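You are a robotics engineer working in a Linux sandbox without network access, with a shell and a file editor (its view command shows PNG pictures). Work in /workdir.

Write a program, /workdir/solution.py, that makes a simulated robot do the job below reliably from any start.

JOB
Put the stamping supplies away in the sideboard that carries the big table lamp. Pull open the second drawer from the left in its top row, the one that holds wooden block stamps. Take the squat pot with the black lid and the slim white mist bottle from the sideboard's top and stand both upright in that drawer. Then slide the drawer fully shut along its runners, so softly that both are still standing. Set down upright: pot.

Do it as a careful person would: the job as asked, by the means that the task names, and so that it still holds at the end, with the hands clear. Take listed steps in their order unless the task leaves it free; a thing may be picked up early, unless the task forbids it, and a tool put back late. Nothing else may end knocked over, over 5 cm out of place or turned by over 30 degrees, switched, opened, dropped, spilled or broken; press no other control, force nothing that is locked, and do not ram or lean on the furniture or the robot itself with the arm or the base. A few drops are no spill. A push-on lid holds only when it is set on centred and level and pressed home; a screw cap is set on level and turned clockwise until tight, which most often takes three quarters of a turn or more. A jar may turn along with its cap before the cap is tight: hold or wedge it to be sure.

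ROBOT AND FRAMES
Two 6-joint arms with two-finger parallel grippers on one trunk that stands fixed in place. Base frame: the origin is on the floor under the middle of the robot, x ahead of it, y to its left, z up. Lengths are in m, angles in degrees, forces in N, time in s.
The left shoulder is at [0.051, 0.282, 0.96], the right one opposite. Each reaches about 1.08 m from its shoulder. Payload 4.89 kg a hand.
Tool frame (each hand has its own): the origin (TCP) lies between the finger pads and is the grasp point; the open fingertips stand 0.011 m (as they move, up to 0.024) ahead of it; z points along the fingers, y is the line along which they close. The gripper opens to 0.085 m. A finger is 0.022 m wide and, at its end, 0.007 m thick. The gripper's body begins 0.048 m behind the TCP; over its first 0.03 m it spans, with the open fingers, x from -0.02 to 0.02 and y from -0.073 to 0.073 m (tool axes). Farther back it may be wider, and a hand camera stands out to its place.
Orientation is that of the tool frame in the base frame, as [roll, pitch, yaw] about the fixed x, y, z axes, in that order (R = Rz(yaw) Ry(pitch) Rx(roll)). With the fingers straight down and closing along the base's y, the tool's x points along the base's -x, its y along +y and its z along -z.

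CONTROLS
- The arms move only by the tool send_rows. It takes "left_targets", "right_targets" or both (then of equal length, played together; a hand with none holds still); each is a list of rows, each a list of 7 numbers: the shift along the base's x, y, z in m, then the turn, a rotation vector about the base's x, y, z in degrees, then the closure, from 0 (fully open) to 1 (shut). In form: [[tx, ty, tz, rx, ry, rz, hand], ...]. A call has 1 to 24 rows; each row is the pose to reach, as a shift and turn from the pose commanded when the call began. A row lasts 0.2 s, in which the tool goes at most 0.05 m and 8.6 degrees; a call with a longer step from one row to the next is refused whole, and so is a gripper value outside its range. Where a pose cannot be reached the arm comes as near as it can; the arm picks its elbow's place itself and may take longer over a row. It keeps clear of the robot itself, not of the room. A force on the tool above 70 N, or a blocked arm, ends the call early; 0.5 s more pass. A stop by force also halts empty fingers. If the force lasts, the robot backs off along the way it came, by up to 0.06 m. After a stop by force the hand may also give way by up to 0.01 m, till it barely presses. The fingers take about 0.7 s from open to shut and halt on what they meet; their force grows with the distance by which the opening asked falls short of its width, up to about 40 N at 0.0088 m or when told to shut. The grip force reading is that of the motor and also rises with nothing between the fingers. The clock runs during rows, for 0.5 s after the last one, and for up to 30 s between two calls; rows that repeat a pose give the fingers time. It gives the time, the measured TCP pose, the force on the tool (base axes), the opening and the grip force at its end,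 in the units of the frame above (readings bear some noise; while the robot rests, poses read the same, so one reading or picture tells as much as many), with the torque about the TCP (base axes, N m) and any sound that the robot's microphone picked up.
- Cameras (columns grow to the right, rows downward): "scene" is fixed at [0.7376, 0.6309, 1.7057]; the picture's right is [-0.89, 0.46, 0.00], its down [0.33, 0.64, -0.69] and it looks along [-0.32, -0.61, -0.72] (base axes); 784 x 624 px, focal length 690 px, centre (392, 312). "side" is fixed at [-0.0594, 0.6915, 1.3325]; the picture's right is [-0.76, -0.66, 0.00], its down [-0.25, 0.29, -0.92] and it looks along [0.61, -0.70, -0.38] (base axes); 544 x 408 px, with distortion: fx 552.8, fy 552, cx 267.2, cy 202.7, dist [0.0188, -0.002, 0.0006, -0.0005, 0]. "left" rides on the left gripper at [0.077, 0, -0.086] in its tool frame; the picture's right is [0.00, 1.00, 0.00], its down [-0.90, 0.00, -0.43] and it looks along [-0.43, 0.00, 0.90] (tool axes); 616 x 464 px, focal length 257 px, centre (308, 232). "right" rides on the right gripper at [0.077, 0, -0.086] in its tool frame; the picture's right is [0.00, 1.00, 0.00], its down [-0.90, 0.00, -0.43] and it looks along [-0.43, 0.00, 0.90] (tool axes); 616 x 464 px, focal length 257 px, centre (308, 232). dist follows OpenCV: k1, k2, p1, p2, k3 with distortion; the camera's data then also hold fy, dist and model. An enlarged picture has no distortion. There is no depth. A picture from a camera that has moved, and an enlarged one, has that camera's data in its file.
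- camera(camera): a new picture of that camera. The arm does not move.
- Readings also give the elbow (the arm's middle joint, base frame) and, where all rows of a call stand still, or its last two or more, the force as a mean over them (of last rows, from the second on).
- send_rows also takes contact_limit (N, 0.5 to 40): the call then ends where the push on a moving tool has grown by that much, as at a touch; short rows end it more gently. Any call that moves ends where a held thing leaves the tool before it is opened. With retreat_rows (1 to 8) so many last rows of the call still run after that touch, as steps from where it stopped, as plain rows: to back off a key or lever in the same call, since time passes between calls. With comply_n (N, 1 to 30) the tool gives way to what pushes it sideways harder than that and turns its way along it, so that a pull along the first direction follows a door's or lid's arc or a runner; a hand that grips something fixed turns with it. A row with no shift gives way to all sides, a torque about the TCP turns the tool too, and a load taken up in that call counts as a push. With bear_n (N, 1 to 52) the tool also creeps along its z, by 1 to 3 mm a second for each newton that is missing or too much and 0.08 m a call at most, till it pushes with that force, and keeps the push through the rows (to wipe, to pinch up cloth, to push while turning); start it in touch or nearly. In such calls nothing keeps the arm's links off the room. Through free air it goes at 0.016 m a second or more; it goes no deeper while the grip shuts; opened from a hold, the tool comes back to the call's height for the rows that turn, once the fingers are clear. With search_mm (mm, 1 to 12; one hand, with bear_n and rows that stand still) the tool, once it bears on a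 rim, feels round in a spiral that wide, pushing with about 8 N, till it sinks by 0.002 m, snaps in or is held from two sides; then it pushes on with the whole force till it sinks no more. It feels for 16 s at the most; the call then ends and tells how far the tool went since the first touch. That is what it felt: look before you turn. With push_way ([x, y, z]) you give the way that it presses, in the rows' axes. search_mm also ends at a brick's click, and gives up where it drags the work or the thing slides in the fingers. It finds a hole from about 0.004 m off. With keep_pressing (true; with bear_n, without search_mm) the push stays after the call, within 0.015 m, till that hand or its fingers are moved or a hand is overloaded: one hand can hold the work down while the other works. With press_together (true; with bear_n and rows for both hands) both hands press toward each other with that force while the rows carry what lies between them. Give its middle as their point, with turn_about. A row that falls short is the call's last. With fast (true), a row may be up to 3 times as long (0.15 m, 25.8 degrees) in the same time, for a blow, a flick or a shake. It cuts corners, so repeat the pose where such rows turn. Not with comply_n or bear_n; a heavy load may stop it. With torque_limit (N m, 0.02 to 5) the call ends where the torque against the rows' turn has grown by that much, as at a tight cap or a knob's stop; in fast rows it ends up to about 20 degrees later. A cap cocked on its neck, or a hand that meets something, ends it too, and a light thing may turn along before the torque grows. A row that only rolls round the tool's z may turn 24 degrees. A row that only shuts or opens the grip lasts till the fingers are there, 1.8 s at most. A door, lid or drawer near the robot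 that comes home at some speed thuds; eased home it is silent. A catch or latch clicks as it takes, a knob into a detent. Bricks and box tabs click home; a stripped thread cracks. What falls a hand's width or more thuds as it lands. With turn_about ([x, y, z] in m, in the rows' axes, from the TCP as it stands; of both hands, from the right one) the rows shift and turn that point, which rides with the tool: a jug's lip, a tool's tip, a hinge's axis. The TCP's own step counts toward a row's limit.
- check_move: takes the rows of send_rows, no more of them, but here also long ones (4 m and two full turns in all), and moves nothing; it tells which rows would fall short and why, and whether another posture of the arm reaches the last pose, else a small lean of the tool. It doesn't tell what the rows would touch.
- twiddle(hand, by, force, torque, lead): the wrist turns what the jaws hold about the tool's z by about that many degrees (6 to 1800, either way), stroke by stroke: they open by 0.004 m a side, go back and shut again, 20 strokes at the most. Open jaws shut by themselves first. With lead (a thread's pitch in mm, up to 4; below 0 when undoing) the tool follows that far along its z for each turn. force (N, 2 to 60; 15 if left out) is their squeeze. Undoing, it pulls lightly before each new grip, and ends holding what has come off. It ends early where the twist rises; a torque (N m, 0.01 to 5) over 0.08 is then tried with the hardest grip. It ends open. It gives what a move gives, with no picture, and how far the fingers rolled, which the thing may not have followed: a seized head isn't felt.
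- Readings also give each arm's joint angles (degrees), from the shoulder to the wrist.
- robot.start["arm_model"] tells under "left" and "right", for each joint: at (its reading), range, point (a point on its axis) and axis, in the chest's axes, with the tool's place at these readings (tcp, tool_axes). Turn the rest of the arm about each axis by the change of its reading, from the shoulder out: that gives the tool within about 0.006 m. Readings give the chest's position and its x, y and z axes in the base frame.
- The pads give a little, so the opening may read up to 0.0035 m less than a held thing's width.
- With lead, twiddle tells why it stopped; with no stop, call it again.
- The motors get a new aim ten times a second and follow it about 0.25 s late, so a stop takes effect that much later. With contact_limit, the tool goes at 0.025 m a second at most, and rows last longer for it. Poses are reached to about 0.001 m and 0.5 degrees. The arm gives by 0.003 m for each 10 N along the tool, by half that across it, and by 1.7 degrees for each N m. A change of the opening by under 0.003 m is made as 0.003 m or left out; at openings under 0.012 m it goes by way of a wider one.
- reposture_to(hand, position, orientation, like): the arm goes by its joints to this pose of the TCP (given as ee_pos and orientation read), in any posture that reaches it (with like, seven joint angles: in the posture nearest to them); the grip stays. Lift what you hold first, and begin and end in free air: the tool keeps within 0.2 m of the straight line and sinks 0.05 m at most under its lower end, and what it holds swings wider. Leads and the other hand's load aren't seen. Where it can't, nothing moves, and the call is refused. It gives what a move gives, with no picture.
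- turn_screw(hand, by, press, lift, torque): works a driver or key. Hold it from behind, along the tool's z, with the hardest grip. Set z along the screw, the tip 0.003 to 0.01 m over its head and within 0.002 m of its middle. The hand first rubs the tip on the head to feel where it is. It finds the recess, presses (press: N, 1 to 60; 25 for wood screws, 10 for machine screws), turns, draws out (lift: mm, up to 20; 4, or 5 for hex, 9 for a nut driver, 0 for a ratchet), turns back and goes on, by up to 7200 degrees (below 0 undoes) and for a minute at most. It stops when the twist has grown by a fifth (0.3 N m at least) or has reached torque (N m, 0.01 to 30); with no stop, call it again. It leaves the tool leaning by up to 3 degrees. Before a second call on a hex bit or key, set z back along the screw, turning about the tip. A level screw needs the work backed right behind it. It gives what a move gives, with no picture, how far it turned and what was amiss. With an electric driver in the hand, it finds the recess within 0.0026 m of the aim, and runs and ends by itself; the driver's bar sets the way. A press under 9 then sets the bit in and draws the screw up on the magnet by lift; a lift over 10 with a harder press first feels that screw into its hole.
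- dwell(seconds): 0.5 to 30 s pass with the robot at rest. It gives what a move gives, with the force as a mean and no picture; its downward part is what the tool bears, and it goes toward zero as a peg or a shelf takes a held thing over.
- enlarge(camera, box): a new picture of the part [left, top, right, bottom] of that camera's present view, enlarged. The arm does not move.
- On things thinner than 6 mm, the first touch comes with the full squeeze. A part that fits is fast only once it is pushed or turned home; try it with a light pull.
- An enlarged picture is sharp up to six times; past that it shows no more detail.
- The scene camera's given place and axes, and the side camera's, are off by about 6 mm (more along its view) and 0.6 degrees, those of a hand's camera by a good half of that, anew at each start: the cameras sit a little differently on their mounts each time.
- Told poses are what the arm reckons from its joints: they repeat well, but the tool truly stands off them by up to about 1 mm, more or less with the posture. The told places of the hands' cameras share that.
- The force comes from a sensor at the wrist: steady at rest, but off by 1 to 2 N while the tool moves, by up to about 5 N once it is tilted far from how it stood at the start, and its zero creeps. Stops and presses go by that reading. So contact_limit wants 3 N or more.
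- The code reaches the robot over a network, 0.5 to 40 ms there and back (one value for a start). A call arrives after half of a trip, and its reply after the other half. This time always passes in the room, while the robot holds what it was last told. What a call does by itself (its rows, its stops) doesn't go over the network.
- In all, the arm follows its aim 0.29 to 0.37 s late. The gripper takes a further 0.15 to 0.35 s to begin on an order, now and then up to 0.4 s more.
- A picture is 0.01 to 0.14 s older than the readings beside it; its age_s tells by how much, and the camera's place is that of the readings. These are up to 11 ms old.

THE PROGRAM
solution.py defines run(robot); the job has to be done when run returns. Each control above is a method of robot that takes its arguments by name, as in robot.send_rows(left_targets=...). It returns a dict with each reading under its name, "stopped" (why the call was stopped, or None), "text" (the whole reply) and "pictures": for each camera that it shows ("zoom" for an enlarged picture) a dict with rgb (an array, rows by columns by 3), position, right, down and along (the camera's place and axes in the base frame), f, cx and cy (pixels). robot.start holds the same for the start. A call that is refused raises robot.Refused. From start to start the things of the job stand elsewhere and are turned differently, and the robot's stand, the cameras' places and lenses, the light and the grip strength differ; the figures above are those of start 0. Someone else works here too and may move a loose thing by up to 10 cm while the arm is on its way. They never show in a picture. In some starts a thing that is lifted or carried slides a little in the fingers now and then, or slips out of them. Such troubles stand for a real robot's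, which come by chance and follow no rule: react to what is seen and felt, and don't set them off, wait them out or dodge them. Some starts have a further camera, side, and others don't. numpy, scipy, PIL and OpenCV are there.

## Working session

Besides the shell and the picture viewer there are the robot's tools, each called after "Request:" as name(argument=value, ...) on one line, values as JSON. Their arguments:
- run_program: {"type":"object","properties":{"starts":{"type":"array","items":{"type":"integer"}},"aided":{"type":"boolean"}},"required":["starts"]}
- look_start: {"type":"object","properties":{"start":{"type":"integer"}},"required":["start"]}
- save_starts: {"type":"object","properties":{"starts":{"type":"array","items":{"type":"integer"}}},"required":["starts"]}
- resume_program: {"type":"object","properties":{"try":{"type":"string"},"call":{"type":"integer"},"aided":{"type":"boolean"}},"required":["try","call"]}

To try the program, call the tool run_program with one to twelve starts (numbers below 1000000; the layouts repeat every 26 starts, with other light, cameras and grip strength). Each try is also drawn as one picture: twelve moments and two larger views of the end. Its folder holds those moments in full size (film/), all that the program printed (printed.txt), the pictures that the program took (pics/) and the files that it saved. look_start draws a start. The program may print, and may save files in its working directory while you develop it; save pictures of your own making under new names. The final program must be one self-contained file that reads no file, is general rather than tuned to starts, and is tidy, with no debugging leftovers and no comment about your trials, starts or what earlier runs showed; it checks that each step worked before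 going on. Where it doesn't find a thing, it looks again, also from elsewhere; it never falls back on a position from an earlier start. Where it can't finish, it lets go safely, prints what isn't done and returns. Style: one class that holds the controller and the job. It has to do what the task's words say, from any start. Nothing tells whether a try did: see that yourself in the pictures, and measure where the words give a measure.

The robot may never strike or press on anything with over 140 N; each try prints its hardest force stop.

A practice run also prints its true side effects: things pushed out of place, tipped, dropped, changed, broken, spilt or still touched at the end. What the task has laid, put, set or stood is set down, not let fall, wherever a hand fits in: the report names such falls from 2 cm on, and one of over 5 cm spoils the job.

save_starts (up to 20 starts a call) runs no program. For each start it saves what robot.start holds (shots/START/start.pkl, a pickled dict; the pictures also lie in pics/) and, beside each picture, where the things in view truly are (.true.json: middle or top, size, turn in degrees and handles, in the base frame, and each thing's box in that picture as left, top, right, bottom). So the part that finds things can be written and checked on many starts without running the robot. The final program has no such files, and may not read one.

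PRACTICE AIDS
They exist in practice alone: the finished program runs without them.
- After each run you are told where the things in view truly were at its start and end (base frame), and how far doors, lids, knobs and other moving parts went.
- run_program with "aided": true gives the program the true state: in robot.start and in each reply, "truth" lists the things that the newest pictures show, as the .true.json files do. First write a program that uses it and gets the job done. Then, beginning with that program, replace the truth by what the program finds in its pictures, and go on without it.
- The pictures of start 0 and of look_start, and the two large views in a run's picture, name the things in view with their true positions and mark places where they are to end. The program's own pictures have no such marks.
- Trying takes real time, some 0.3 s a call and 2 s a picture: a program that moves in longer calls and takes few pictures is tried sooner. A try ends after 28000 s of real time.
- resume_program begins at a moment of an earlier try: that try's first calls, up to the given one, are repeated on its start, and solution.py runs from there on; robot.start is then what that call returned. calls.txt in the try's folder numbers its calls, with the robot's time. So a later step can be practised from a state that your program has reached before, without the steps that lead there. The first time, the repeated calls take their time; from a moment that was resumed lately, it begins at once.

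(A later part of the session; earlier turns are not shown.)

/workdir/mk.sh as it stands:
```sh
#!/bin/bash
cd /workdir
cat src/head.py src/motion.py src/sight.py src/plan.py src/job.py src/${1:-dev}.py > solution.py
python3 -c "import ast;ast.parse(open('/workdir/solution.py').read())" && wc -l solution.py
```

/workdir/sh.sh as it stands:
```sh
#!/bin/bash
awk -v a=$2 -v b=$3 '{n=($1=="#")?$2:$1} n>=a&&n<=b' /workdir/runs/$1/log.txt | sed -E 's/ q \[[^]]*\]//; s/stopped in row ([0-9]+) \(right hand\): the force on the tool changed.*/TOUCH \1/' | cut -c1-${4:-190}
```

Request:
run_program(starts=[52,55,56,57,60,62,64,69,70,74], aided=true)

```text
start 52: the program ran to its end; ended at 204 s after 171 calls; force stops 0; side effects: none; picture: runs/024_start52/film.png
truly, at the start (base frame, m): lamp sideboard second upper drawer middle [0.76, 0.282, 0.813], slid to 0.0 (shut 0.0, open 0.26); primer pot middle [0.667, -0.353, 0.984], turned -145.0 degrees; ink mist bottle middle [0.728, -0.453, 1.017], turned -138.0 degrees; table lamp middle [0.84, 0.255, 1.162], turned -90.0 degrees; lamp sideboard third upper drawer middle [0.76, -0.08, 0.813], slid to 0.0 (shut 0.0, open 0.26)
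truly, at the end (base frame, m): lamp sideboard second upper drawer middle [0.76, 0.282, 0.813], slid to 0.0 (shut 0.0, open 0.26); primer pot middle [0.743, 0.382, 0.797], turned -59.0 degrees; ink mist bottle middle [0.742, 0.311, 0.83], turned -78.0 degrees; table lamp switch middle [0.839, 0.13, 1.01], turned to -12.0 degrees (shut -12.0, open 12.0); table lamp middle [0.84, 0.255, 1.162], turned -90.0 degrees; lamp sideboard third upper drawer middle [0.76, -0.08, 0.813], slid to 0.0 (shut 0.0, open 0.26); table lamp cord middle [0.82, 0.448, 0.964]; lamp sideboard second lower drawer middle [0.76, 0.282, 0.635], slid to 0.0 (shut 0.0, open 0.26)
truly, parts that move: lamp sideboard second upper drawer slides from 0 (shut) to 260 (open) mm: 0 at the start, 0 to 240 on the way, 0 at the end; lamp sideboard third upper drawer slides from 0 (shut) to 260 (open) mm: 0 at the start, 0 to 0 on the way, 0 at the end; table lamp switch turns from -12 (shut) to 12 (open) degrees: -12 at the start, -12 to -12 on the way, -12 at the end; lamp sideboard second lower drawer slides from 0 (shut) to 260 (open) mm: 0 at the start, 0 to 0 on the way, 0 at the end; lamp sideboard first upper drawer slides from 0 (shut) to 260 (open) mm: 0 at the start, 0 to 0 on the way, 0 at the end; digit 1 key slides from 0 (shut) to 9 (open) mm: -0 at the start, -0 to -0 on the way, -0 at the end; letter q key slides from 0 (shut) to 9 (open) mm: -0 at the start, -0 to -0 on the way, -0 at the end; letter a key slides from 0 (shut) to 9 (open) mm: -0 at the start, -0 to -0 on the way, -0 at the end
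The pot and the bottle stand in the drawer, and it is shut.

start 55: the program ran to its end; ended at 189 s after 157 calls; force stops 0; side effects: none; picture: runs/024_start55/film.png
truly, at the start (base frame, m): lamp sideboard second upper drawer middle [0.66, 0.282, 0.813], slid to 0.0 (shut 0.0, open 0.26); primer pot middle [0.588, -0.439, 0.984], turned -39.0 degrees; ink mist bottle middle [0.704, -0.368, 1.017], turned -59.0 degrees; table lamp middle [0.74, 0.255, 1.162], turned -90.0 degrees
truly, at the end (base frame, m): lamp sideboard second upper drawer middle [0.66, 0.282, 0.813], slid to 0.0 (shut 0.0, open 0.26); primer pot middle [0.644, 0.308, 0.797], turned 60.0 degrees; ink mist bottle middle [0.653, 0.383, 0.83], turned 15.0 degrees; table lamp switch middle [0.739, 0.13, 1.01], turned to -12.0 degrees (shut -12.0, open 12.0); table lamp middle [0.74, 0.255, 1.162], turned -90.0 degrees; lamp sideboard third upper drawer middle [0.66, -0.08, 0.813], slid to 0.0 (shut 0.0, open 0.26); table lamp cord middle [0.72, 0.448, 0.964]; lamp sideboard second lower drawer middle [0.66, 0.282, 0.635], slid to 0.0 (shut 0.0, open 0.26)
truly, parts that move: lamp sideboard second upper drawer slides from 0 (shut) to 260 (open) mm: 0 at the start, 0 to 240.1 on the way, 0 at the end; lamp sideboard second lower drawer slides from 0 (shut) to 260 (open) mm: 0 at the start, 0 to 0 on the way, 0 at the end; lamp sideboard third upper drawer slides from 0 (shut) to 260 (open) mm: 0 at the start, 0 to 0 on the way, 0 at the end; lamp sideboard first upper drawer slides from 0 (shut) to 260 (open) mm: 0 at the start, 0 to 0 on the way, 0 at the end; table lamp switch turns from -12 (shut) to 12 (open) degrees: -12 at the start, -12 to -12 on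 the way, -12 at the end; digit 1 key slides from 0 (shut) to 9 (open) mm: -0 at the start, -0 to -0 on the way, -0 at the end; letter q key slides from 0 (shut) to 9 (open) mm: -0 at the start, -0 to -0 on the way, -0 at the end; letter a key slides from 0 (shut) to 9 (open) mm: -0 at the start, -0 to -0 on the way, -0 at the end
The pot and the bottle stand in the drawer, and it is shut.

start 56: the program ran to its end; ended at 183 s after 156 calls; force stops 0; side effects: none; picture: runs/024_start56/film.png
truly, at the start (base frame, m): lamp sideboard second upper drawer middle [0.66, 0.282, 0.813], slid to 0.0 (shut 0.0, open 0.26); primer pot middle [0.634, -0.462, 0.984], turned -95.0 degrees; ink mist bottle middle [0.707, -0.274, 1.017], turned -76.0 degrees; table lamp middle [0.74, 0.255, 1.162], turned -90.0 degrees; flower block stamp middle [0.777, -0.18, 0.964], turned -90.0 degrees; table lamp switch middle [0.739, 0.13, 1.01], turned to -12.0 degrees (shut -12.0, open 12.0); flower block stamp middle [0.777, -0.28, 0.964], turned -90.0 degrees; lamp sideboard third upper drawer middle [0.66, -0.08, 0.813], slid to 0.0 (shut 0.0, open 0.26)
truly, at the end (base frame, m): lamp sideboard second upper drawer middle [0.66, 0.282, 0.813], slid to 0.0 (shut 0.0, open 0.26); primer pot middle [0.644, 0.308, 0.797], turned -5.0 degrees; ink mist bottle middle [0.655, 0.384, 0.83], turned -2.0 degrees; table lamp switch middle [0.739, 0.13, 1.01], turned to -12.0 degrees (shut -12.0, open 12.0); table lamp middle [0.74, 0.255, 1.162], turned -90.0 degrees; lamp sideboard third upper drawer middle [0.66, -0.08, 0.813], slid to 0.0 (shut 0.0, open 0.26); table lamp cord middle [0.72, 0.448, 0.964]; lamp sideboard second lower drawer middle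 [0.66, 0.282, 0.635], slid to 0.0 (shut 0.0, open 0.26)
truly, parts that move: lamp sideboard second upper drawer slides from 0 (shut) to 260 (open) mm: 0 at the start, 0 to 238.6 on the way, 0 at the end; table lamp switch turns from -12 (shut) to 12 (open) degrees: -12 at the start, -12 to -12 on the way, -12 at the end; lamp sideboard third upper drawer slides from 0 (shut) to 260 (open) mm: 0 at the start, 0 to 0 on the way, 0 at the end; lamp sideboard second lower drawer slides from 0 (shut) to 260 (open) mm: 0 at the start, 0 to 0 on the way, 0 at the end; lamp sideboard first upper drawer slides from 0 (shut) to 260 (open) mm: 0 at the start, 0 to 0 on the way, 0 at the end; digit 1 key slides from 0 (shut) to 9 (open) mm: -0 at the start, -0 to -0 on the way, -0 at the end; letter q key slides from 0 (shut) to 9 (open) mm: -0 at the start, -0 to -0 on the way, -0 at the end; letter a key slides from 0 (shut) to 9 (open) mm: -0 at the start, -0 to -0 on the way, -0 at the end
The pot and the bottle stand in the drawer, and it is shut.

start 57: the program ran to its end; ended at 192 s after 158 calls; force stops 0; side effects: none; picture: runs/024_start57/film.png
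truly, at the start (base frame, m): lamp sideboard second upper drawer middle [0.76, 0.282, 0.813], slid to 0.0 (shut 0.0, open 0.26); primer pot middle [0.792, -0.205, 0.984], turned 86.0 degrees; ink mist bottle middle [0.924, -0.493, 1.017], turned 141.0 degrees
truly, at the end (base frame, m): lamp sideboard second upper drawer middle [0.76, 0.282, 0.813], slid to 0.0 (shut 0.0, open 0.26); primer pot middle [0.745, 0.381, 0.797], turned 177.0 degrees; ink mist bottle middle [0.744, 0.307, 0.83], turned -129.0 degrees; table lamp switch middle [0.839, 0.129, 1.01], turned to -12.0 degrees (shut -12.0, open 12.0); table lamp middle [0.84, 0.255, 1.162], turned -90.0 degrees; lamp sideboard third upper drawer middle [0.76, -0.081, 0.813], slid to 0.0 (shut 0.0, open 0.26); table lamp cord middle [0.82, 0.447, 0.964]; lamp sideboard second lower drawer middle [0.76, 0.282, 0.635], slid to 0.0 (shut 0.0, open 0.26)
truly, parts that move: lamp sideboard second upper drawer slides from 0 (shut) to 260 (open) mm: 0 at the start, 0 to 240.4 on the way, 0 at the end; lamp sideboard second lower drawer slides from 0 (shut) to 260 (open) mm: 0 at the start, 0 to 0 on the way, 0 at the end; lamp sideboard third upper drawer slides from 0 (shut) to 260 (open) mm: 0 at the start, 0 to 0 on the way, 0 at the end; lamp sideboard first upper drawer slides from 0 (shut) to 260 (open) mm: 0 at the start, 0 to 0 on the way, 0 at the end; table lamp switch turns from -12 (shut) to 12 (open) degrees: -12 at the start, -12 to -12 on the way, -12 at the end; digit 1 key slides from 0 (shut) to 9 (open) mm: -0 at the start, -0 to -0 on the way, -0 at the end; letter q key slides from 0 (shut) to 9 (open) mm: -0 at the start, -0 to -0 on the way, -0 at the end; letter a key slides from 0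 (shut) to 9 (open) mm: -0 at the start, -0 to -0 on the way, -0 at the end
The pot and the bottle stand in the drawer, and it is shut.

start 60: the program ran to its end; ended at 190 s after 161 calls; force stops 0; side effects: none; picture: runs/024_start60/film.png
truly, at the start (base frame, m): lamp sideboard second upper drawer middle [0.71, 0.282, 0.813], slid to 0.0 (shut 0.0, open 0.26); primer pot middle [0.893, -0.334, 0.984], turned 120.0 degrees; ink mist bottle middle [0.744, -0.421, 1.017], turned 38.0 degrees; table lamp middle [0.79, 0.255, 1.162], turned -90.0 degrees
truly, at the end (base frame, m): lamp sideboard second upper drawer middle [0.71, 0.282, 0.813], slid to 0.0 (shut 0.0, open 0.26); primer pot middle [0.694, 0.308, 0.797], turned -150.0 degrees; ink mist bottle middle [0.693, 0.385, 0.83], turned 122.0 degrees; table lamp switch middle [0.789, 0.13, 1.01], turned to -12.0 degrees (shut -12.0, open 12.0); table lamp middle [0.79, 0.255, 1.162], turned -90.0 degrees; lamp sideboard third upper drawer middle [0.71, -0.08, 0.813], slid to 0.0 (shut 0.0, open 0.26); table lamp cord middle [0.77, 0.448, 0.964]; lamp sideboard second lower drawer middle [0.71, 0.282, 0.635], slid to 0.0 (shut 0.0, open 0.26)
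truly, parts that move: lamp sideboard second upper drawer slides from 0 (shut) to 260 (open) mm: 0 at the start, 0 to 240 on the way, 0 at the end; table lamp switch turns from -12 (shut) to 12 (open) degrees: -12 at the start, -12 to -12 on the way, -12 at the end; lamp sideboard second lower drawer slides from 0 (shut) to 260 (open) mm: 0 at the start, 0 to 0 on the way, 0 at the end; lamp sideboard third upper drawer slides from 0 (shut) to 260 (open) mm: 0 at the start, 0 to 0 on the way, 0 at the end; lamp sideboard first upper drawer slides from 0 (shut) to 260 (open) mm: 0 at the start, 0 to 0 on the way, 0 at the end; digit 1 key slides from 0 (shut) to 9 (open) mm: -0 at the start, -0 to -0 on the way, -0 at the end; letter q key slides from 0 (shut) to 9 (open) mm: -0 at the start, -0 to -0 on the way, -0 at the end; letter a key slides from 0 (shut) to 9 (open) mm: -0 at the start, -0 to -0 on the way, -0 at the end
The pot and the bottle stand in the drawer, and it is shut.

start 62: the program ran to its end; ended at 200 s after 179 calls; force stops 0; side effects: none; picture: runs/024_start62/film.png
truly, at the start (base frame, m): lamp sideboard second upper drawer middle [0.71, 0.332, 0.813], slid to 0.0 (shut 0.0, open 0.26); primer pot middle [0.799, -0.245, 0.984], turned 158.0 degrees; ink mist bottle middle [0.724, -0.124, 1.017], turned -94.0 degrees; table lamp middle [0.79, 0.305, 1.162], turned -90.0 degrees; table lamp cord middle [0.77, 0.497, 0.964]; table lamp plug middle [0.83, 0.55, 0.985], turned -90.0 degrees
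truly, at the end (base frame, m): lamp sideboard second upper drawer middle [0.71, 0.332, 0.813], slid to 0.0 (shut 0.0, open 0.26); primer pot middle [0.694, 0.357, 0.797], turned -112.0 degrees; ink mist bottle middle [0.694, 0.431, 0.83], turned -20.0 degrees; table lamp switch middle [0.789, 0.179, 1.01], turned to -12.0 degrees (shut -12.0, open 12.0); table lamp middle [0.79, 0.305, 1.162], turned -90.0 degrees; lamp sideboard third upper drawer middle [0.71, -0.031, 0.813], slid to 0.0 (shut 0.0, open 0.26); table lamp cord middle [0.77, 0.497, 0.964]; lamp sideboard second lower drawer middle [0.71, 0.332, 0.635], slid to 0.0 (shut 0.0, open 0.26)
truly, parts that move: lamp sideboard second upper drawer slides from 0 (shut) to 260 (open) mm: 0 at the start, 0 to 240.6 on the way, 0 at the end; lamp sideboard second lower drawer slides from 0 (shut) to 260 (open) mm: 0 at the start, 0 to 0 on the way, 0 at the end; lamp sideboard third upper drawer slides from 0 (shut) to 260 (open) mm: 0 at the start, 0 to 0 on the way, 0 at the end; lamp sideboard first upper drawer slides from 0 (shut) to 260 (open) mm: 0 at the start, 0 to 0 on the way, 0 at the end; table lamp switch turns from -12 (shut) to 12 (open) degrees: -12 at the start, -12 to -12 on the way, -12 at the end; digit 1 key slides from 0 (shut) to 9 (open) mm: -0 at the start, -0 to -0 on the way, -0 at the end; letter q key slides from 0 (shut) to 9 (open) mm: -0 at the start, -0 to -0 on the way, -0 at the end; letter a key slides from 0 (shut) to 9 (open) mm: -0 at the start, -0 to -0 on the way, -0 at the end
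The pot and the bottle stand in the drawer, and it is shut.

start 64: the program ran to its end; ended at 259 s after 251 calls; force stops 0; side effects: none; picture: runs/024_start64/film.png
truly, at the start (base frame, m): lamp sideboard second upper drawer middle [0.66, 0.232, 0.813], slid to 0.0 (shut 0.0, open 0.26); primer pot middle [0.585, -0.409, 0.984], turned 75.0 degrees; ink mist bottle middle [0.872, -0.403, 1.017], turned -101.0 degrees; table lamp middle [0.74, 0.205, 1.162], turned -90.0 degrees; table lamp cord middle [0.72, 0.398, 0.964]; table lamp plug middle [0.78, 0.45, 0.985], turned -90.0 degrees; clay ornament middle [0.71, 0.6, 1.036], turned -90.0 degrees; slate paperweight middle [0.6, 0.68, 0.954], turned -80.0 degrees
truly, at the end (base frame, m): lamp sideboard second upper drawer middle [0.66, 0.232, 0.813], slid to 0.0 (shut 0.0, open 0.26); primer pot middle [0.645, 0.332, 0.797], turned 176.0 degrees; ink mist bottle middle [0.644, 0.257, 0.83], turned -13.0 degrees; table lamp switch middle [0.739, 0.08, 1.01], turned to -12.0 degrees (shut -12.0, open 12.0); table lamp middle [0.74, 0.205, 1.162], turned -90.0 degrees; lamp sideboard third upper drawer middle [0.66, -0.13, 0.813], slid to 0.0 (shut 0.0, open 0.26); table lamp cord middle [0.72, 0.398, 0.964]; lamp sideboard second lower drawer middle [0.66, 0.232, 0.635], slid to 0.0 (shut 0.0, open 0.26)
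truly, parts that move: lamp sideboard second upper drawer slides from 0 (shut) to 260 (open) mm: 0 at the start, 0 to 241 on the way, 0 at the end; lamp sideboard second lower drawer slides from 0 (shut) to 260 (open) mm: 0 at the start, 0 to 0 on the way, 0 at the end; lamp sideboard third upper drawer slides from 0 (shut) to 260 (open) mm: 0 at the start, 0 to 0 on the way, 0 at the end; lamp sideboard third lower drawer slides from 0 (shut) to 260 (open) mm: 0 at the start, 0 to 0 on the way, 0 at the end; lamp sideboard first upper drawer slides from 0 (shut) to 260 (open) mm: 0 at the start, 0 to 0 on the way, 0 at the end; table lamp switch turns from -12 (shut) to 12 (open) degrees: -12 at the start, -12 to -12 on the way, -12 at the end; digit 1 key slides from 0 (shut) to 9 (open) mm: -0 at the start, -0 to -0 on the way, -0 at the end; letter q key slides from 0 (shut) to 9 (open) mm: -0 at the start, -0 to -0 on the way, -0 at the end
The pot and the bottle stand in the drawer, and it is shut.

start 69: the program ran to its end; ended at 190 s after 158 calls; force stops 0; side effects: none; picture: runs/024_start69/film.png
truly, at the start (base frame, m): lamp sideboard second upper drawer middle [0.71, 0.332, 0.813], slid to 0.0 (shut 0.0, open 0.26); primer pot middle [0.612, -0.193, 0.984], turned -94.0 degrees; ink mist bottle middle [0.784, -0.539, 1.017], turned -125.0 degrees; table lamp middle [0.79, 0.305, 1.162], turned -90.0 degrees; table lamp switch middle [0.789, 0.18, 1.01], turned to -12.0 degrees (shut -12.0, open 12.0); table lamp cord middle [0.77, 0.498, 0.964]
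truly, at the end (base frame, m): lamp sideboard second upper drawer middle [0.71, 0.332, 0.813], slid to 0.0 (shut 0.0, open 0.26); primer pot middle [0.703, 0.434, 0.797], turned -18.0 degrees; ink mist bottle middle [0.693, 0.357, 0.83], turned 25.0 degrees; table lamp switch middle [0.789, 0.18, 1.01], turned to -12.0 degrees (shut -12.0, open 12.0); table lamp middle [0.79, 0.305, 1.162], turned -90.0 degrees; lamp sideboard third upper drawer middle [0.71, -0.03, 0.813], slid to 0.0 (shut 0.0, open 0.26); table lamp cord middle [0.77, 0.498, 0.964]; lamp sideboard second lower drawer middle [0.71, 0.332, 0.635], slid to 0.0 (shut 0.0, open 0.26)
truly, parts that move: lamp sideboard second upper drawer slides from 0 (shut) to 260 (open) mm: 0 at the start, 0 to 240.4 on the way, 0 at the end; table lamp switch turns from -12 (shut) to 12 (open) degrees: -12 at the start, -12 to -12 on the way, -12 at the end; lamp sideboard second lower drawer slides from 0 (shut) to 260 (open) mm: 0 at the start, 0 to 0 on the way, 0 at the end; lamp sideboard third upper drawer slides from 0 (shut) to 260 (open) mm: 0 at the start, 0 to 0 on the way, 0 at the end; lamp sideboard first upper drawer slides from 0 (shut) to 260 (open) mm: 0 at the start, 0 to 0 on the way, 0 at the end; digit 1 key slides from 0 (shut) to 9 (open) mm: -0 at the start, -0 to -0 on the way, -0 at the end; letter q key slides from 0 (shut) to 9 (open) mm: -0 at the start, -0 to -0 on the way, -0 at the end; letter a key slides from 0 (shut) to 9 (open) mm: -0 at the start, -0 to -0 on the way, -0 at the end
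The pot and the bottle stand in the drawer, and it is shut.

start 70: the program ran to its end; ended at 197 s after 164 calls; force stops 0; side effects: none; picture: runs/024_start70/film.png
truly, at the start (base frame, m): lamp sideboard second upper drawer middle [0.71, 0.232, 0.813], slid to 0.0 (shut 0.0, open 0.26); primer pot middle [0.795, -0.61, 0.984], turned 159.0 degrees; ink mist bottle middle [0.729, -0.462, 1.017], turned 141.0 degrees; table lamp middle [0.79, 0.205, 1.162], turned -90.0 degrees; table lamp cord middle [0.77, 0.398, 0.964]; table lamp switch middle [0.789, 0.08, 1.01], turned to -12.0 degrees (shut -12.0, open 12.0); table lamp plug middle [0.83, 0.45, 0.985], turned -90.0 degrees; clay ornament middle [0.76, 0.6, 1.036], turned -90.0 degrees
truly, at the end (base frame, m): lamp sideboard second upper drawer middle [0.71, 0.232, 0.813], slid to 0.0 (shut 0.0, open 0.26); primer pot middle [0.694, 0.258, 0.797], turned -68.0 degrees; ink mist bottle middle [0.694, 0.333, 0.83], turned -130.0 degrees; table lamp switch middle [0.789, 0.08, 1.01], turned to -12.0 degrees (shut -12.0, open 12.0); table lamp middle [0.79, 0.205, 1.162], turned -90.0 degrees; lamp sideboard third upper drawer middle [0.71, -0.13, 0.813], slid to 0.0 (shut 0.0, open 0.26); table lamp cord middle [0.77, 0.398, 0.964]; lamp sideboard second lower drawer middle [0.71, 0.232, 0.635], slid to 0.0 (shut 0.0, open 0.26)
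truly, parts that move: lamp sideboard second upper drawer slides from 0 (shut) to 260 (open) mm: 0 at the start, 0 to 238.6 on the way, 0 at the end; table lamp switch turns from -12 (shut) to 12 (open) degrees: -12 at the start, -12 to -12 on the way, -12 at the end; lamp sideboard second lower drawer slides from 0 (shut) to 260 (open) mm: 0 at the start, 0 to 0 on the way, 0 at the end; lamp sideboard third upper drawer slides from 0 (shut) to 260 (open) mm: 0 at the start, 0 to 0 on the way, 0 at the end; lamp sideboard first upper drawer slides from 0 (shut) to 260 (open) mm: 0 at the start, 0 to 0 on the way, 0 at the end; digit 1 key slides from 0 (shut) to 9 (open) mm: -0 at the start, -0 to -0 on the way, -0 at the end; letter q key slides from 0 (shut) to 9 (open) mm: -0 at the start, -0 to -0 on the way, -0 at the end; letter a key slides from 0 (shut) to 9 (open) mm: -0 at the start, -0 to -0 on the way, -0 at the end
The pot and the bottle stand in the drawer, and it is shut.

start 74: the program ran to its end; ended at 197 s after 172 calls; force stops 0; side effects: none; picture: runs/024_start74/film.png
truly, at the start (base frame, m): lamp sideboard second upper drawer middle [0.76, 0.282, 0.813], slid to 0.0 (shut 0.0, open 0.26); primer pot middle [0.681, -0.322, 0.984], turned -160.0 degrees; ink mist bottle middle [0.687, -0.45, 1.017], turned 153.0 degrees; table lamp middle [0.84, 0.255, 1.162], turned -90.0 degrees; table lamp cord middle [0.82, 0.448, 0.964]; lamp sideboard third upper drawer middle [0.76, -0.08, 0.813], slid to 0.0 (shut 0.0, open 0.26); flower block stamp middle [0.93, -0.208, 0.964], turned -90.0 degrees
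truly, at the end (base frame, m): lamp sideboard second upper drawer middle [0.76, 0.282, 0.813], slid to 0.0 (shut 0.0, open 0.26); primer pot middle [0.742, 0.382, 0.797], turned -67.0 degrees; ink mist bottle middle [0.743, 0.307, 0.83], turned -147.0 degrees; table lamp switch middle [0.839, 0.13, 1.01], turned to -12.0 degrees (shut -12.0, open 12.0); table lamp middle [0.84, 0.255, 1.162], turned -90.0 degrees; lamp sideboard third upper drawer middle [0.76, -0.08, 0.813], slid to 0.0 (shut 0.0, open 0.26); table lamp cord middle [0.82, 0.448, 0.964]; lamp sideboard second lower drawer middle [0.76, 0.282, 0.635], slid to 0.0 (shut 0.0, open 0.26)
truly, parts that move: lamp sideboard second upper drawer slides from 0 (shut) to 260 (open) mm: 0 at the start, 0 to 239.9 on the way, 0 at the end; lamp sideboard third upper drawer slides from 0 (shut) to 260 (open) mm: 0 at the start, 0 to 0 on the way, 0 at the end; lamp sideboard second lower drawer slides from 0 (shut) to 260 (open) mm: 0 at the start, 0 to 0 on the way, 0 at the end; lamp sideboard first upper drawer slides from 0 (shut) to 260 (open) mm: 0 at the start, 0 to 0 on the way, 0 at the end; table lamp switch turns from -12 (shut) to 12 (open) degrees: -12 at the start, -12 to -12 on the way, -12 at the end; digit 1 key slides from 0 (shut) to 9 (open) mm: -0 at the start, -0 to -0 on the way, -0 at the end; letter q key slides from 0 (shut) to 9 (open) mm: -0 at the start, -0 to -0 on the way, -0 at the end; letter a key slides from 0 (shut) to 9 (open) mm: -0 at the start, -0 to -0 on the way, -0 at the end
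The pot and the bottle stand in the drawer, and it is shut.
```

```bash
cd /workdir && python3 chk.py 024; ./sh.sh 024_start64 85 150 150 | grep -v "^# [0-9]* t.* w [0-9.]* *$" | grep -v "track \["| head -60
```

```text
024_start52: minmark 0.84 maxerr 4.0 stamps 2 shut ['0.2380', '0.2400', '-0.0013']
      44 track None pot [ 0.064 -0.687  0.95 ] up 1.0 mark 0.88 err [ 1. -0.  0.] tilt 0;
      48 pick False
      MOVED primer pot between 41 and 44 by [ 0.001 -0.051  0.   ] tilt 0 tcp dist 0.10 ['stow_things', 'pick']
024_start55: minmark 0.76 maxerr 4.0 stamps 2 shut ['0.2406', '0.2405', '0.0002']
024_start56: minmark 0.66 maxerr 4.0 stamps 2 shut ['0.2390', '0.2398', '0.0018']
024_start57: minmark 0.66 maxerr 5.0 stamps 2 shut ['0.2407', '0.2424', '0.0021']
024_start60: minmark 0.79 maxerr 4.0 stamps 2 shut ['0.2402', '0.2399', '0.0001']
024_start62: minmark 0.66 maxerr 5.0 stamps 2 shut ['0.2410', '0.2411', '0.0019']
      56 see_hold None len 0.085 tilt 0 true [10. -0. 21.] 0 err [ 2.  1. -2.] mark 0.80
      56 carry False
024_start64: minmark 0.68 maxerr 5.0 stamps 2 shut ['0.2403', '0.2423', '-0.0001']
      56 carry False
      90 see_hold None len 0.052 tilt 0 true [ 7. -0. 24.] 0 err [-0.  0. -1.] mark 0.81
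      90 carry False
      179 see_hold None len 0.084 tilt 0 true [ 8. -1. 22.] 0 err [-1.  0. -0.] mark 0.84
      179 carry False
024_start69: minmark 0.71 maxerr 4.0 stamps 2 shut ['0.2405', '0.2404', '-0.0003']
024_start70: minmark 0.73 maxerr 5.0 stamps 2 shut ['0.2371', '0.2372', '-0.0014']
024_start74: minmark 0.88 maxerr 3.0 stamps 2 shut ['0.2396', '0.2390', '-0.0005']
      44 track None pot [ 0.129 -0.644  0.95 ] up 1.0 mark 0.33 err [-11.  -0.   0.] tilt 0;
      48 pick False
      MOVED primer pot between 41 and 44 by [ 0.066 -0.04   0.   ] tilt 0 tcp dist 0.12 ['stow_things', 'pick']
    87 see_hold None len 0.030 tilt 0 true [-2. -1.  6.] 0 err [-1.  0.  1.] mark 0.78 
    90 see_hold None len 0.052 tilt 0 true [ 7. -0. 24.] 0 err [-0.  0. -1.] mark 0.81 
   90 carry False 
# 92 t 91.9 r 5 [ 0.0704 -0.5415  1.0089] F [0.1, -0.4, -0.1] w 0.0513 ["TOUCH 2
    93 see_hold None len 0.052 tilt 0 true [ 7. -0. 24.] 0 err [ 0.  0. -1.] mark 0.81 
   98 let_go True 
  98 deliver None 
  99 recognise pot [ 0.073 -0.541  0.95 ] up 1.0 mark 0.89 err [-0. -0.  0.] tilt 0; 
  103 recognise pot [ 0.073 -0.541  0.95 ] up 1.0 mark 0.89 err [-0. -0.  0.] tilt 0; bottle [ 0.367 -0.636  0.95 ] up 1.0 mark 0.75 err [ 4. -1.  1.]
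  103 plan_grasp pot heading 15 tilt 22 open 0.085 
  103 plan_route [[0.073, -0.541, 0.97, 15.0], [0.07, -0.34, 0.97, 10.0], [0.065, -0.1, 0.97, 20.0]] 
  103 plan_grasp bottle heading 15 tilt 32 open 0.085 
  103 plan_route [[0.367, -0.636, 0.97, 15.0], [0.07, -0.34, 0.97, 10.0], [0.065, -0.1, 0.97, 20.0]] 
  121 pick True 
    121 plan_route [[0.072, -0.541, 0.97, 14.675], [0.07, -0.34, 0.97, 10.0], [0.065, -0.1, 0.97, 20.0]] 
    124 see_hold None len 0.031 tilt 0 true [-2. -0.  6.] 0 err [-1. -0.  0.] mark 0.77 
    127 see_hold None len 0.031 tilt 0 true [-1.  0.  6.] 0 err [-0. -0.  0.] mark 0.79 
    130 see_hold None len 0.031 tilt 0 true [-1. -0.  6.] 0 err [-1.  0.  0.] mark 0.78 
    133 see_hold None len 0.031 tilt 0 true [-2. -0.  5.] 0 err [-1. -0. -1.] mark 0.78 
    136 see_hold None len 0.030 tilt 0 true [-2.  0.  6.] 1 err [-1. -1.  1.] mark 0.79 
   136 carry True 
    139 see_hold None len 0.031 tilt 1 true [-2. -0.  6.] 1 err [-0. -1.  0.] mark 0.82 
   139 bring True 
# 141 t 138.1 r 24 [-0.1042  0.097   0.8017] F [0.2, -0.3, 0.5] w 0.0524 ["TOUCH 21
    142 see_hold None len 0.031 tilt 1 true [-1. -0.  5.] 1 err [-0. -0.  0.] mark 0.80 
   147 let_go True 
  147 deliver None 
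```

```bash
cd /workdir && ./sh.sh 024_start64 50 66 200; ./sh.sh 024_start64 84 90 200
```

```text
   50 track [-0.0012 -0.0008  0.    ] pot [ 0.076 -0.641  0.95 ] up 1.0 mark 0.88 err [-0. -0.  0.] tilt 0; 
# 52 t 60.8 r 4 [ 0.0722 -0.6426  0.9888] F [-0.1, 0.1, 0.0] w 0.0847 
# 53 t 62.8 r 1 [ 0.0721 -0.6427  0.9888] F [-0.2, 0.0, 0.1] w 0.0537 
  53 pick True 
    53 plan_route [[0.075, -0.642, 0.97, 14.876], [0.07, -0.34, 0.97, 10.0], [0.065, -0.1, 0.97, 20.0]] 
# 55 t 64.3 r 4 [ 0.0721 -0.6425  1.0086] F [-0.4, -0.2, 1.3] w 0.0537 
    56 see_hold None len 0.050 tilt 0 true [ 5. -1. 24.] 0 err [-1.  0.  1.] mark 0.82 
   56 carry False 
# 58 t 65.4 r 6 [ 0.0719 -0.6425  1.0087] F [0.1, -0.1, -0.5] w 0.0537 ["TOUCH 2
    59 see_hold None len 0.050 tilt 0 true [ 5. -1. 25.] 0 err [-1.  0.  1.] mark 0.82 
# 60 t 66.7 r 1 [ 0.0719 -0.6425  1.0087] F [0.4, -0.4, -0.5] w 0.0744 
# 62 t 68.2 r 4 [ 0.065  -0.6443  1.0278] F [0.4, 0.0, -0.6] w 0.0744 
# 64 t 70.2 r 7 [ 0.0645 -0.6443  1.1391] F [0.5, 0.1, -1.1] w 0.0744 
   64 let_go True 
  64 deliver None 
  65 recognise pot [ 0.076 -0.642  0.95 ] up 1.0 mark 0.90 err [-0.  0.  0.] tilt 0; bottle [ 0.364 -0.635  0.95 ] up 1.0 mark 0.85 err [ 0. -0.  1.] tilt 0; 
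  65 plan_grasp pot heading 15 tilt 22 open 0.085 
  65 plan_route [[0.076, -0.642, 0.97, 15.0], [0.07, -0.34, 0.97, 10.0], [0.065, -0.1, 0.97, 20.0]] 
  65 plan_grasp bottle heading 15 tilt 32 open 0.085 
  65 plan_route [[0.364, -0.635, 0.97, 15.0], [0.07, -0.34, 0.97, 10.0], [0.065, -0.1, 0.97, 20.0]] 
# 84 t 86.1 r 1 [ 0.0721 -0.6424  0.9882] F [-0.2, 0.5, -0.5] w 0.0537 
  84 pick True 
    84 plan_route [[0.075, -0.642, 0.97, 15.337], [0.07, -0.34, 0.97, 10.0], [0.065, -0.1, 0.97, 20.0]] 
# 86 t 87.6 r 4 [ 0.0721 -0.6425  1.0083] F [-0.4, -0.1, -2.5] w 0.0537 
    87 see_hold None len 0.030 tilt 0 true [-2. -1.  6.] 0 err [-1.  0.  1.] mark 0.78 
# 89 t 90.8 r 9 [ 0.0703 -0.5414  1.0089] F [0.0, 0.3, -0.4] w 0.0513 
    90 see_hold None len 0.052 tilt 0 true [ 7. -0. 24.] 0 err [-0.  0. -1.] mark 0.81 
   90 carry False 
```

```bash
cd /workdir && ./mk.sh tail && cp solution.py final_025.py && md5sum solution.py && grep -nE "open\(|pickle|truth|print\(|import " solution.py && sed -n '/def reachable/,/def fingers/p;/def bring/,/def effort/p' solution.py && tail -24 solution.py
```

```text
1027 solution.py
30144b96f9cdb5dc264c6ba79c78806c  solution.py
8:from functools import partial
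9:from types import SimpleNamespace
11:import cv2
12:import numpy as np
13:from scipy.spatial.transform import Rotation
1014:                print("A call was refused:", refusal)
1021:                print("Not done:", "; ".join(words for words, _ in steps[index:]))
1023:        print("The pot and the bottle stand in the drawer, and it is shut.")
    def reachable(self, path, hand="right"):
        return "fall short" not in self.robot.check_move(**self.rows(path, hand))["text"]

    def move(self, *path, hand="right", **pace):
        """Follow a path if the arm can keep to it. Tells whether it got to the end."""
        return self.reachable(path, hand) and self.follow(path, hand, **pace)

    def follow(self, path, hand="right", step=0.04, turn=7.0, **limits):
        poses = self.trace([self.pose(hand), *path], step, turn, ease=not limits)
        for first in range(0, len(poses), 24):
            part = poses[first:first + 24]
            self.state.update(self.robot.send_rows(**self.rows(part, hand), **limits))
            (p, a), (q, b) = self.pose(hand), part[-1]
            if (self.state["stopped"] or np.linalg.norm(q - p) > 0.008
                    or Rotation.from_matrix(b @ a.T).magnitude() > np.radians(1.5)):
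                return False
        return True

    def fingers(self, opening):
    def bring(self, support):
        """Take the held thing, upright, to just over a free spot of a support."""
        for _ in range(3):
            axis = self.held.axis
            landings = self.plan_landings(self.pose(), self.held, support) if self.holds() else []
            path = next((path for path, away in landings if self.reachable(path + away)), None)
            if path is None:
                return False
            if self.follow(path, step=0.025) and self.check_hold() and self.held.axis @ axis > 0.99:
                return True
        return False

    def let_go(self):
        """Lower what is held till it is felt to stand, open the fingers and take the hand away.
        Tells whether it was set down so."""
        support, down = self.support(), False
        for limit in (4, 6, 8):
            if down or not self.holds():
                break
            p, a = self.pose()
            landed = p - self.height(support) * UP
            if self.clearance([(p, a), (landed, a)], self.width()) < -0.01:
                break
            self.move((landed - 0.02 * UP, a), step=0.004, contact_limit=limit)
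            down = self.state["stopped"] and self.check_hold() and self.height(support) < 0.007
        if self.holds():
            self.fingers(THINGS[self.held.name].width + 0.02)
        self.held = None
        self.withdraw()
        self.forget(support)
        return down

    def deliver(self, thing):
        """Stand the held thing in the drawer. It is first stood on the top, to be taken anew, if it
        lay there, if it shifts on the way or if the other one has fallen over in the drawer."""
        upright = self.stands(thing)
        if (all(map(self.stands, self.things_on(DRAWER_FLOOR)))
                and (thing.support == DRAWER_FLOOR or (upright and self.carry()))
                and self.bring(DRAWER_FLOOR)):
            if self.let_go():
                self.placed.add(thing.name)
            return
        if not (upright and self.support() == TOP and self.height(TOP) < 0.025):
            self.bring(TOP)
        self.let_go()

    def effort(self, grasp):

    def run(self):
        steps = [("find the drawer", self.find_sideboard),
                 ("pull open the drawer with the block stamps", self.open_drawer),
                 ("stand the pot and the bottle in the drawer", self.stow_things),
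                 ("shut the drawer", self.shut_drawer)]
        for index, (_, step) in enumerate(steps):
            try:
                done = step()
            except self.robot.Refused as refusal:
                print("A call was refused:", refusal)
                done = False
                if self.held:
                    self.let_go()
                else:
                    self.back_off(self.width() + 0.016)
            if not done:
                print("Not done:", "; ".join(words for words, _ in steps[index:]))
                return
        print("The pot and the bottle stand in the drawer, and it is shut.")


def run(robot):
    PutAway(robot).run()
```

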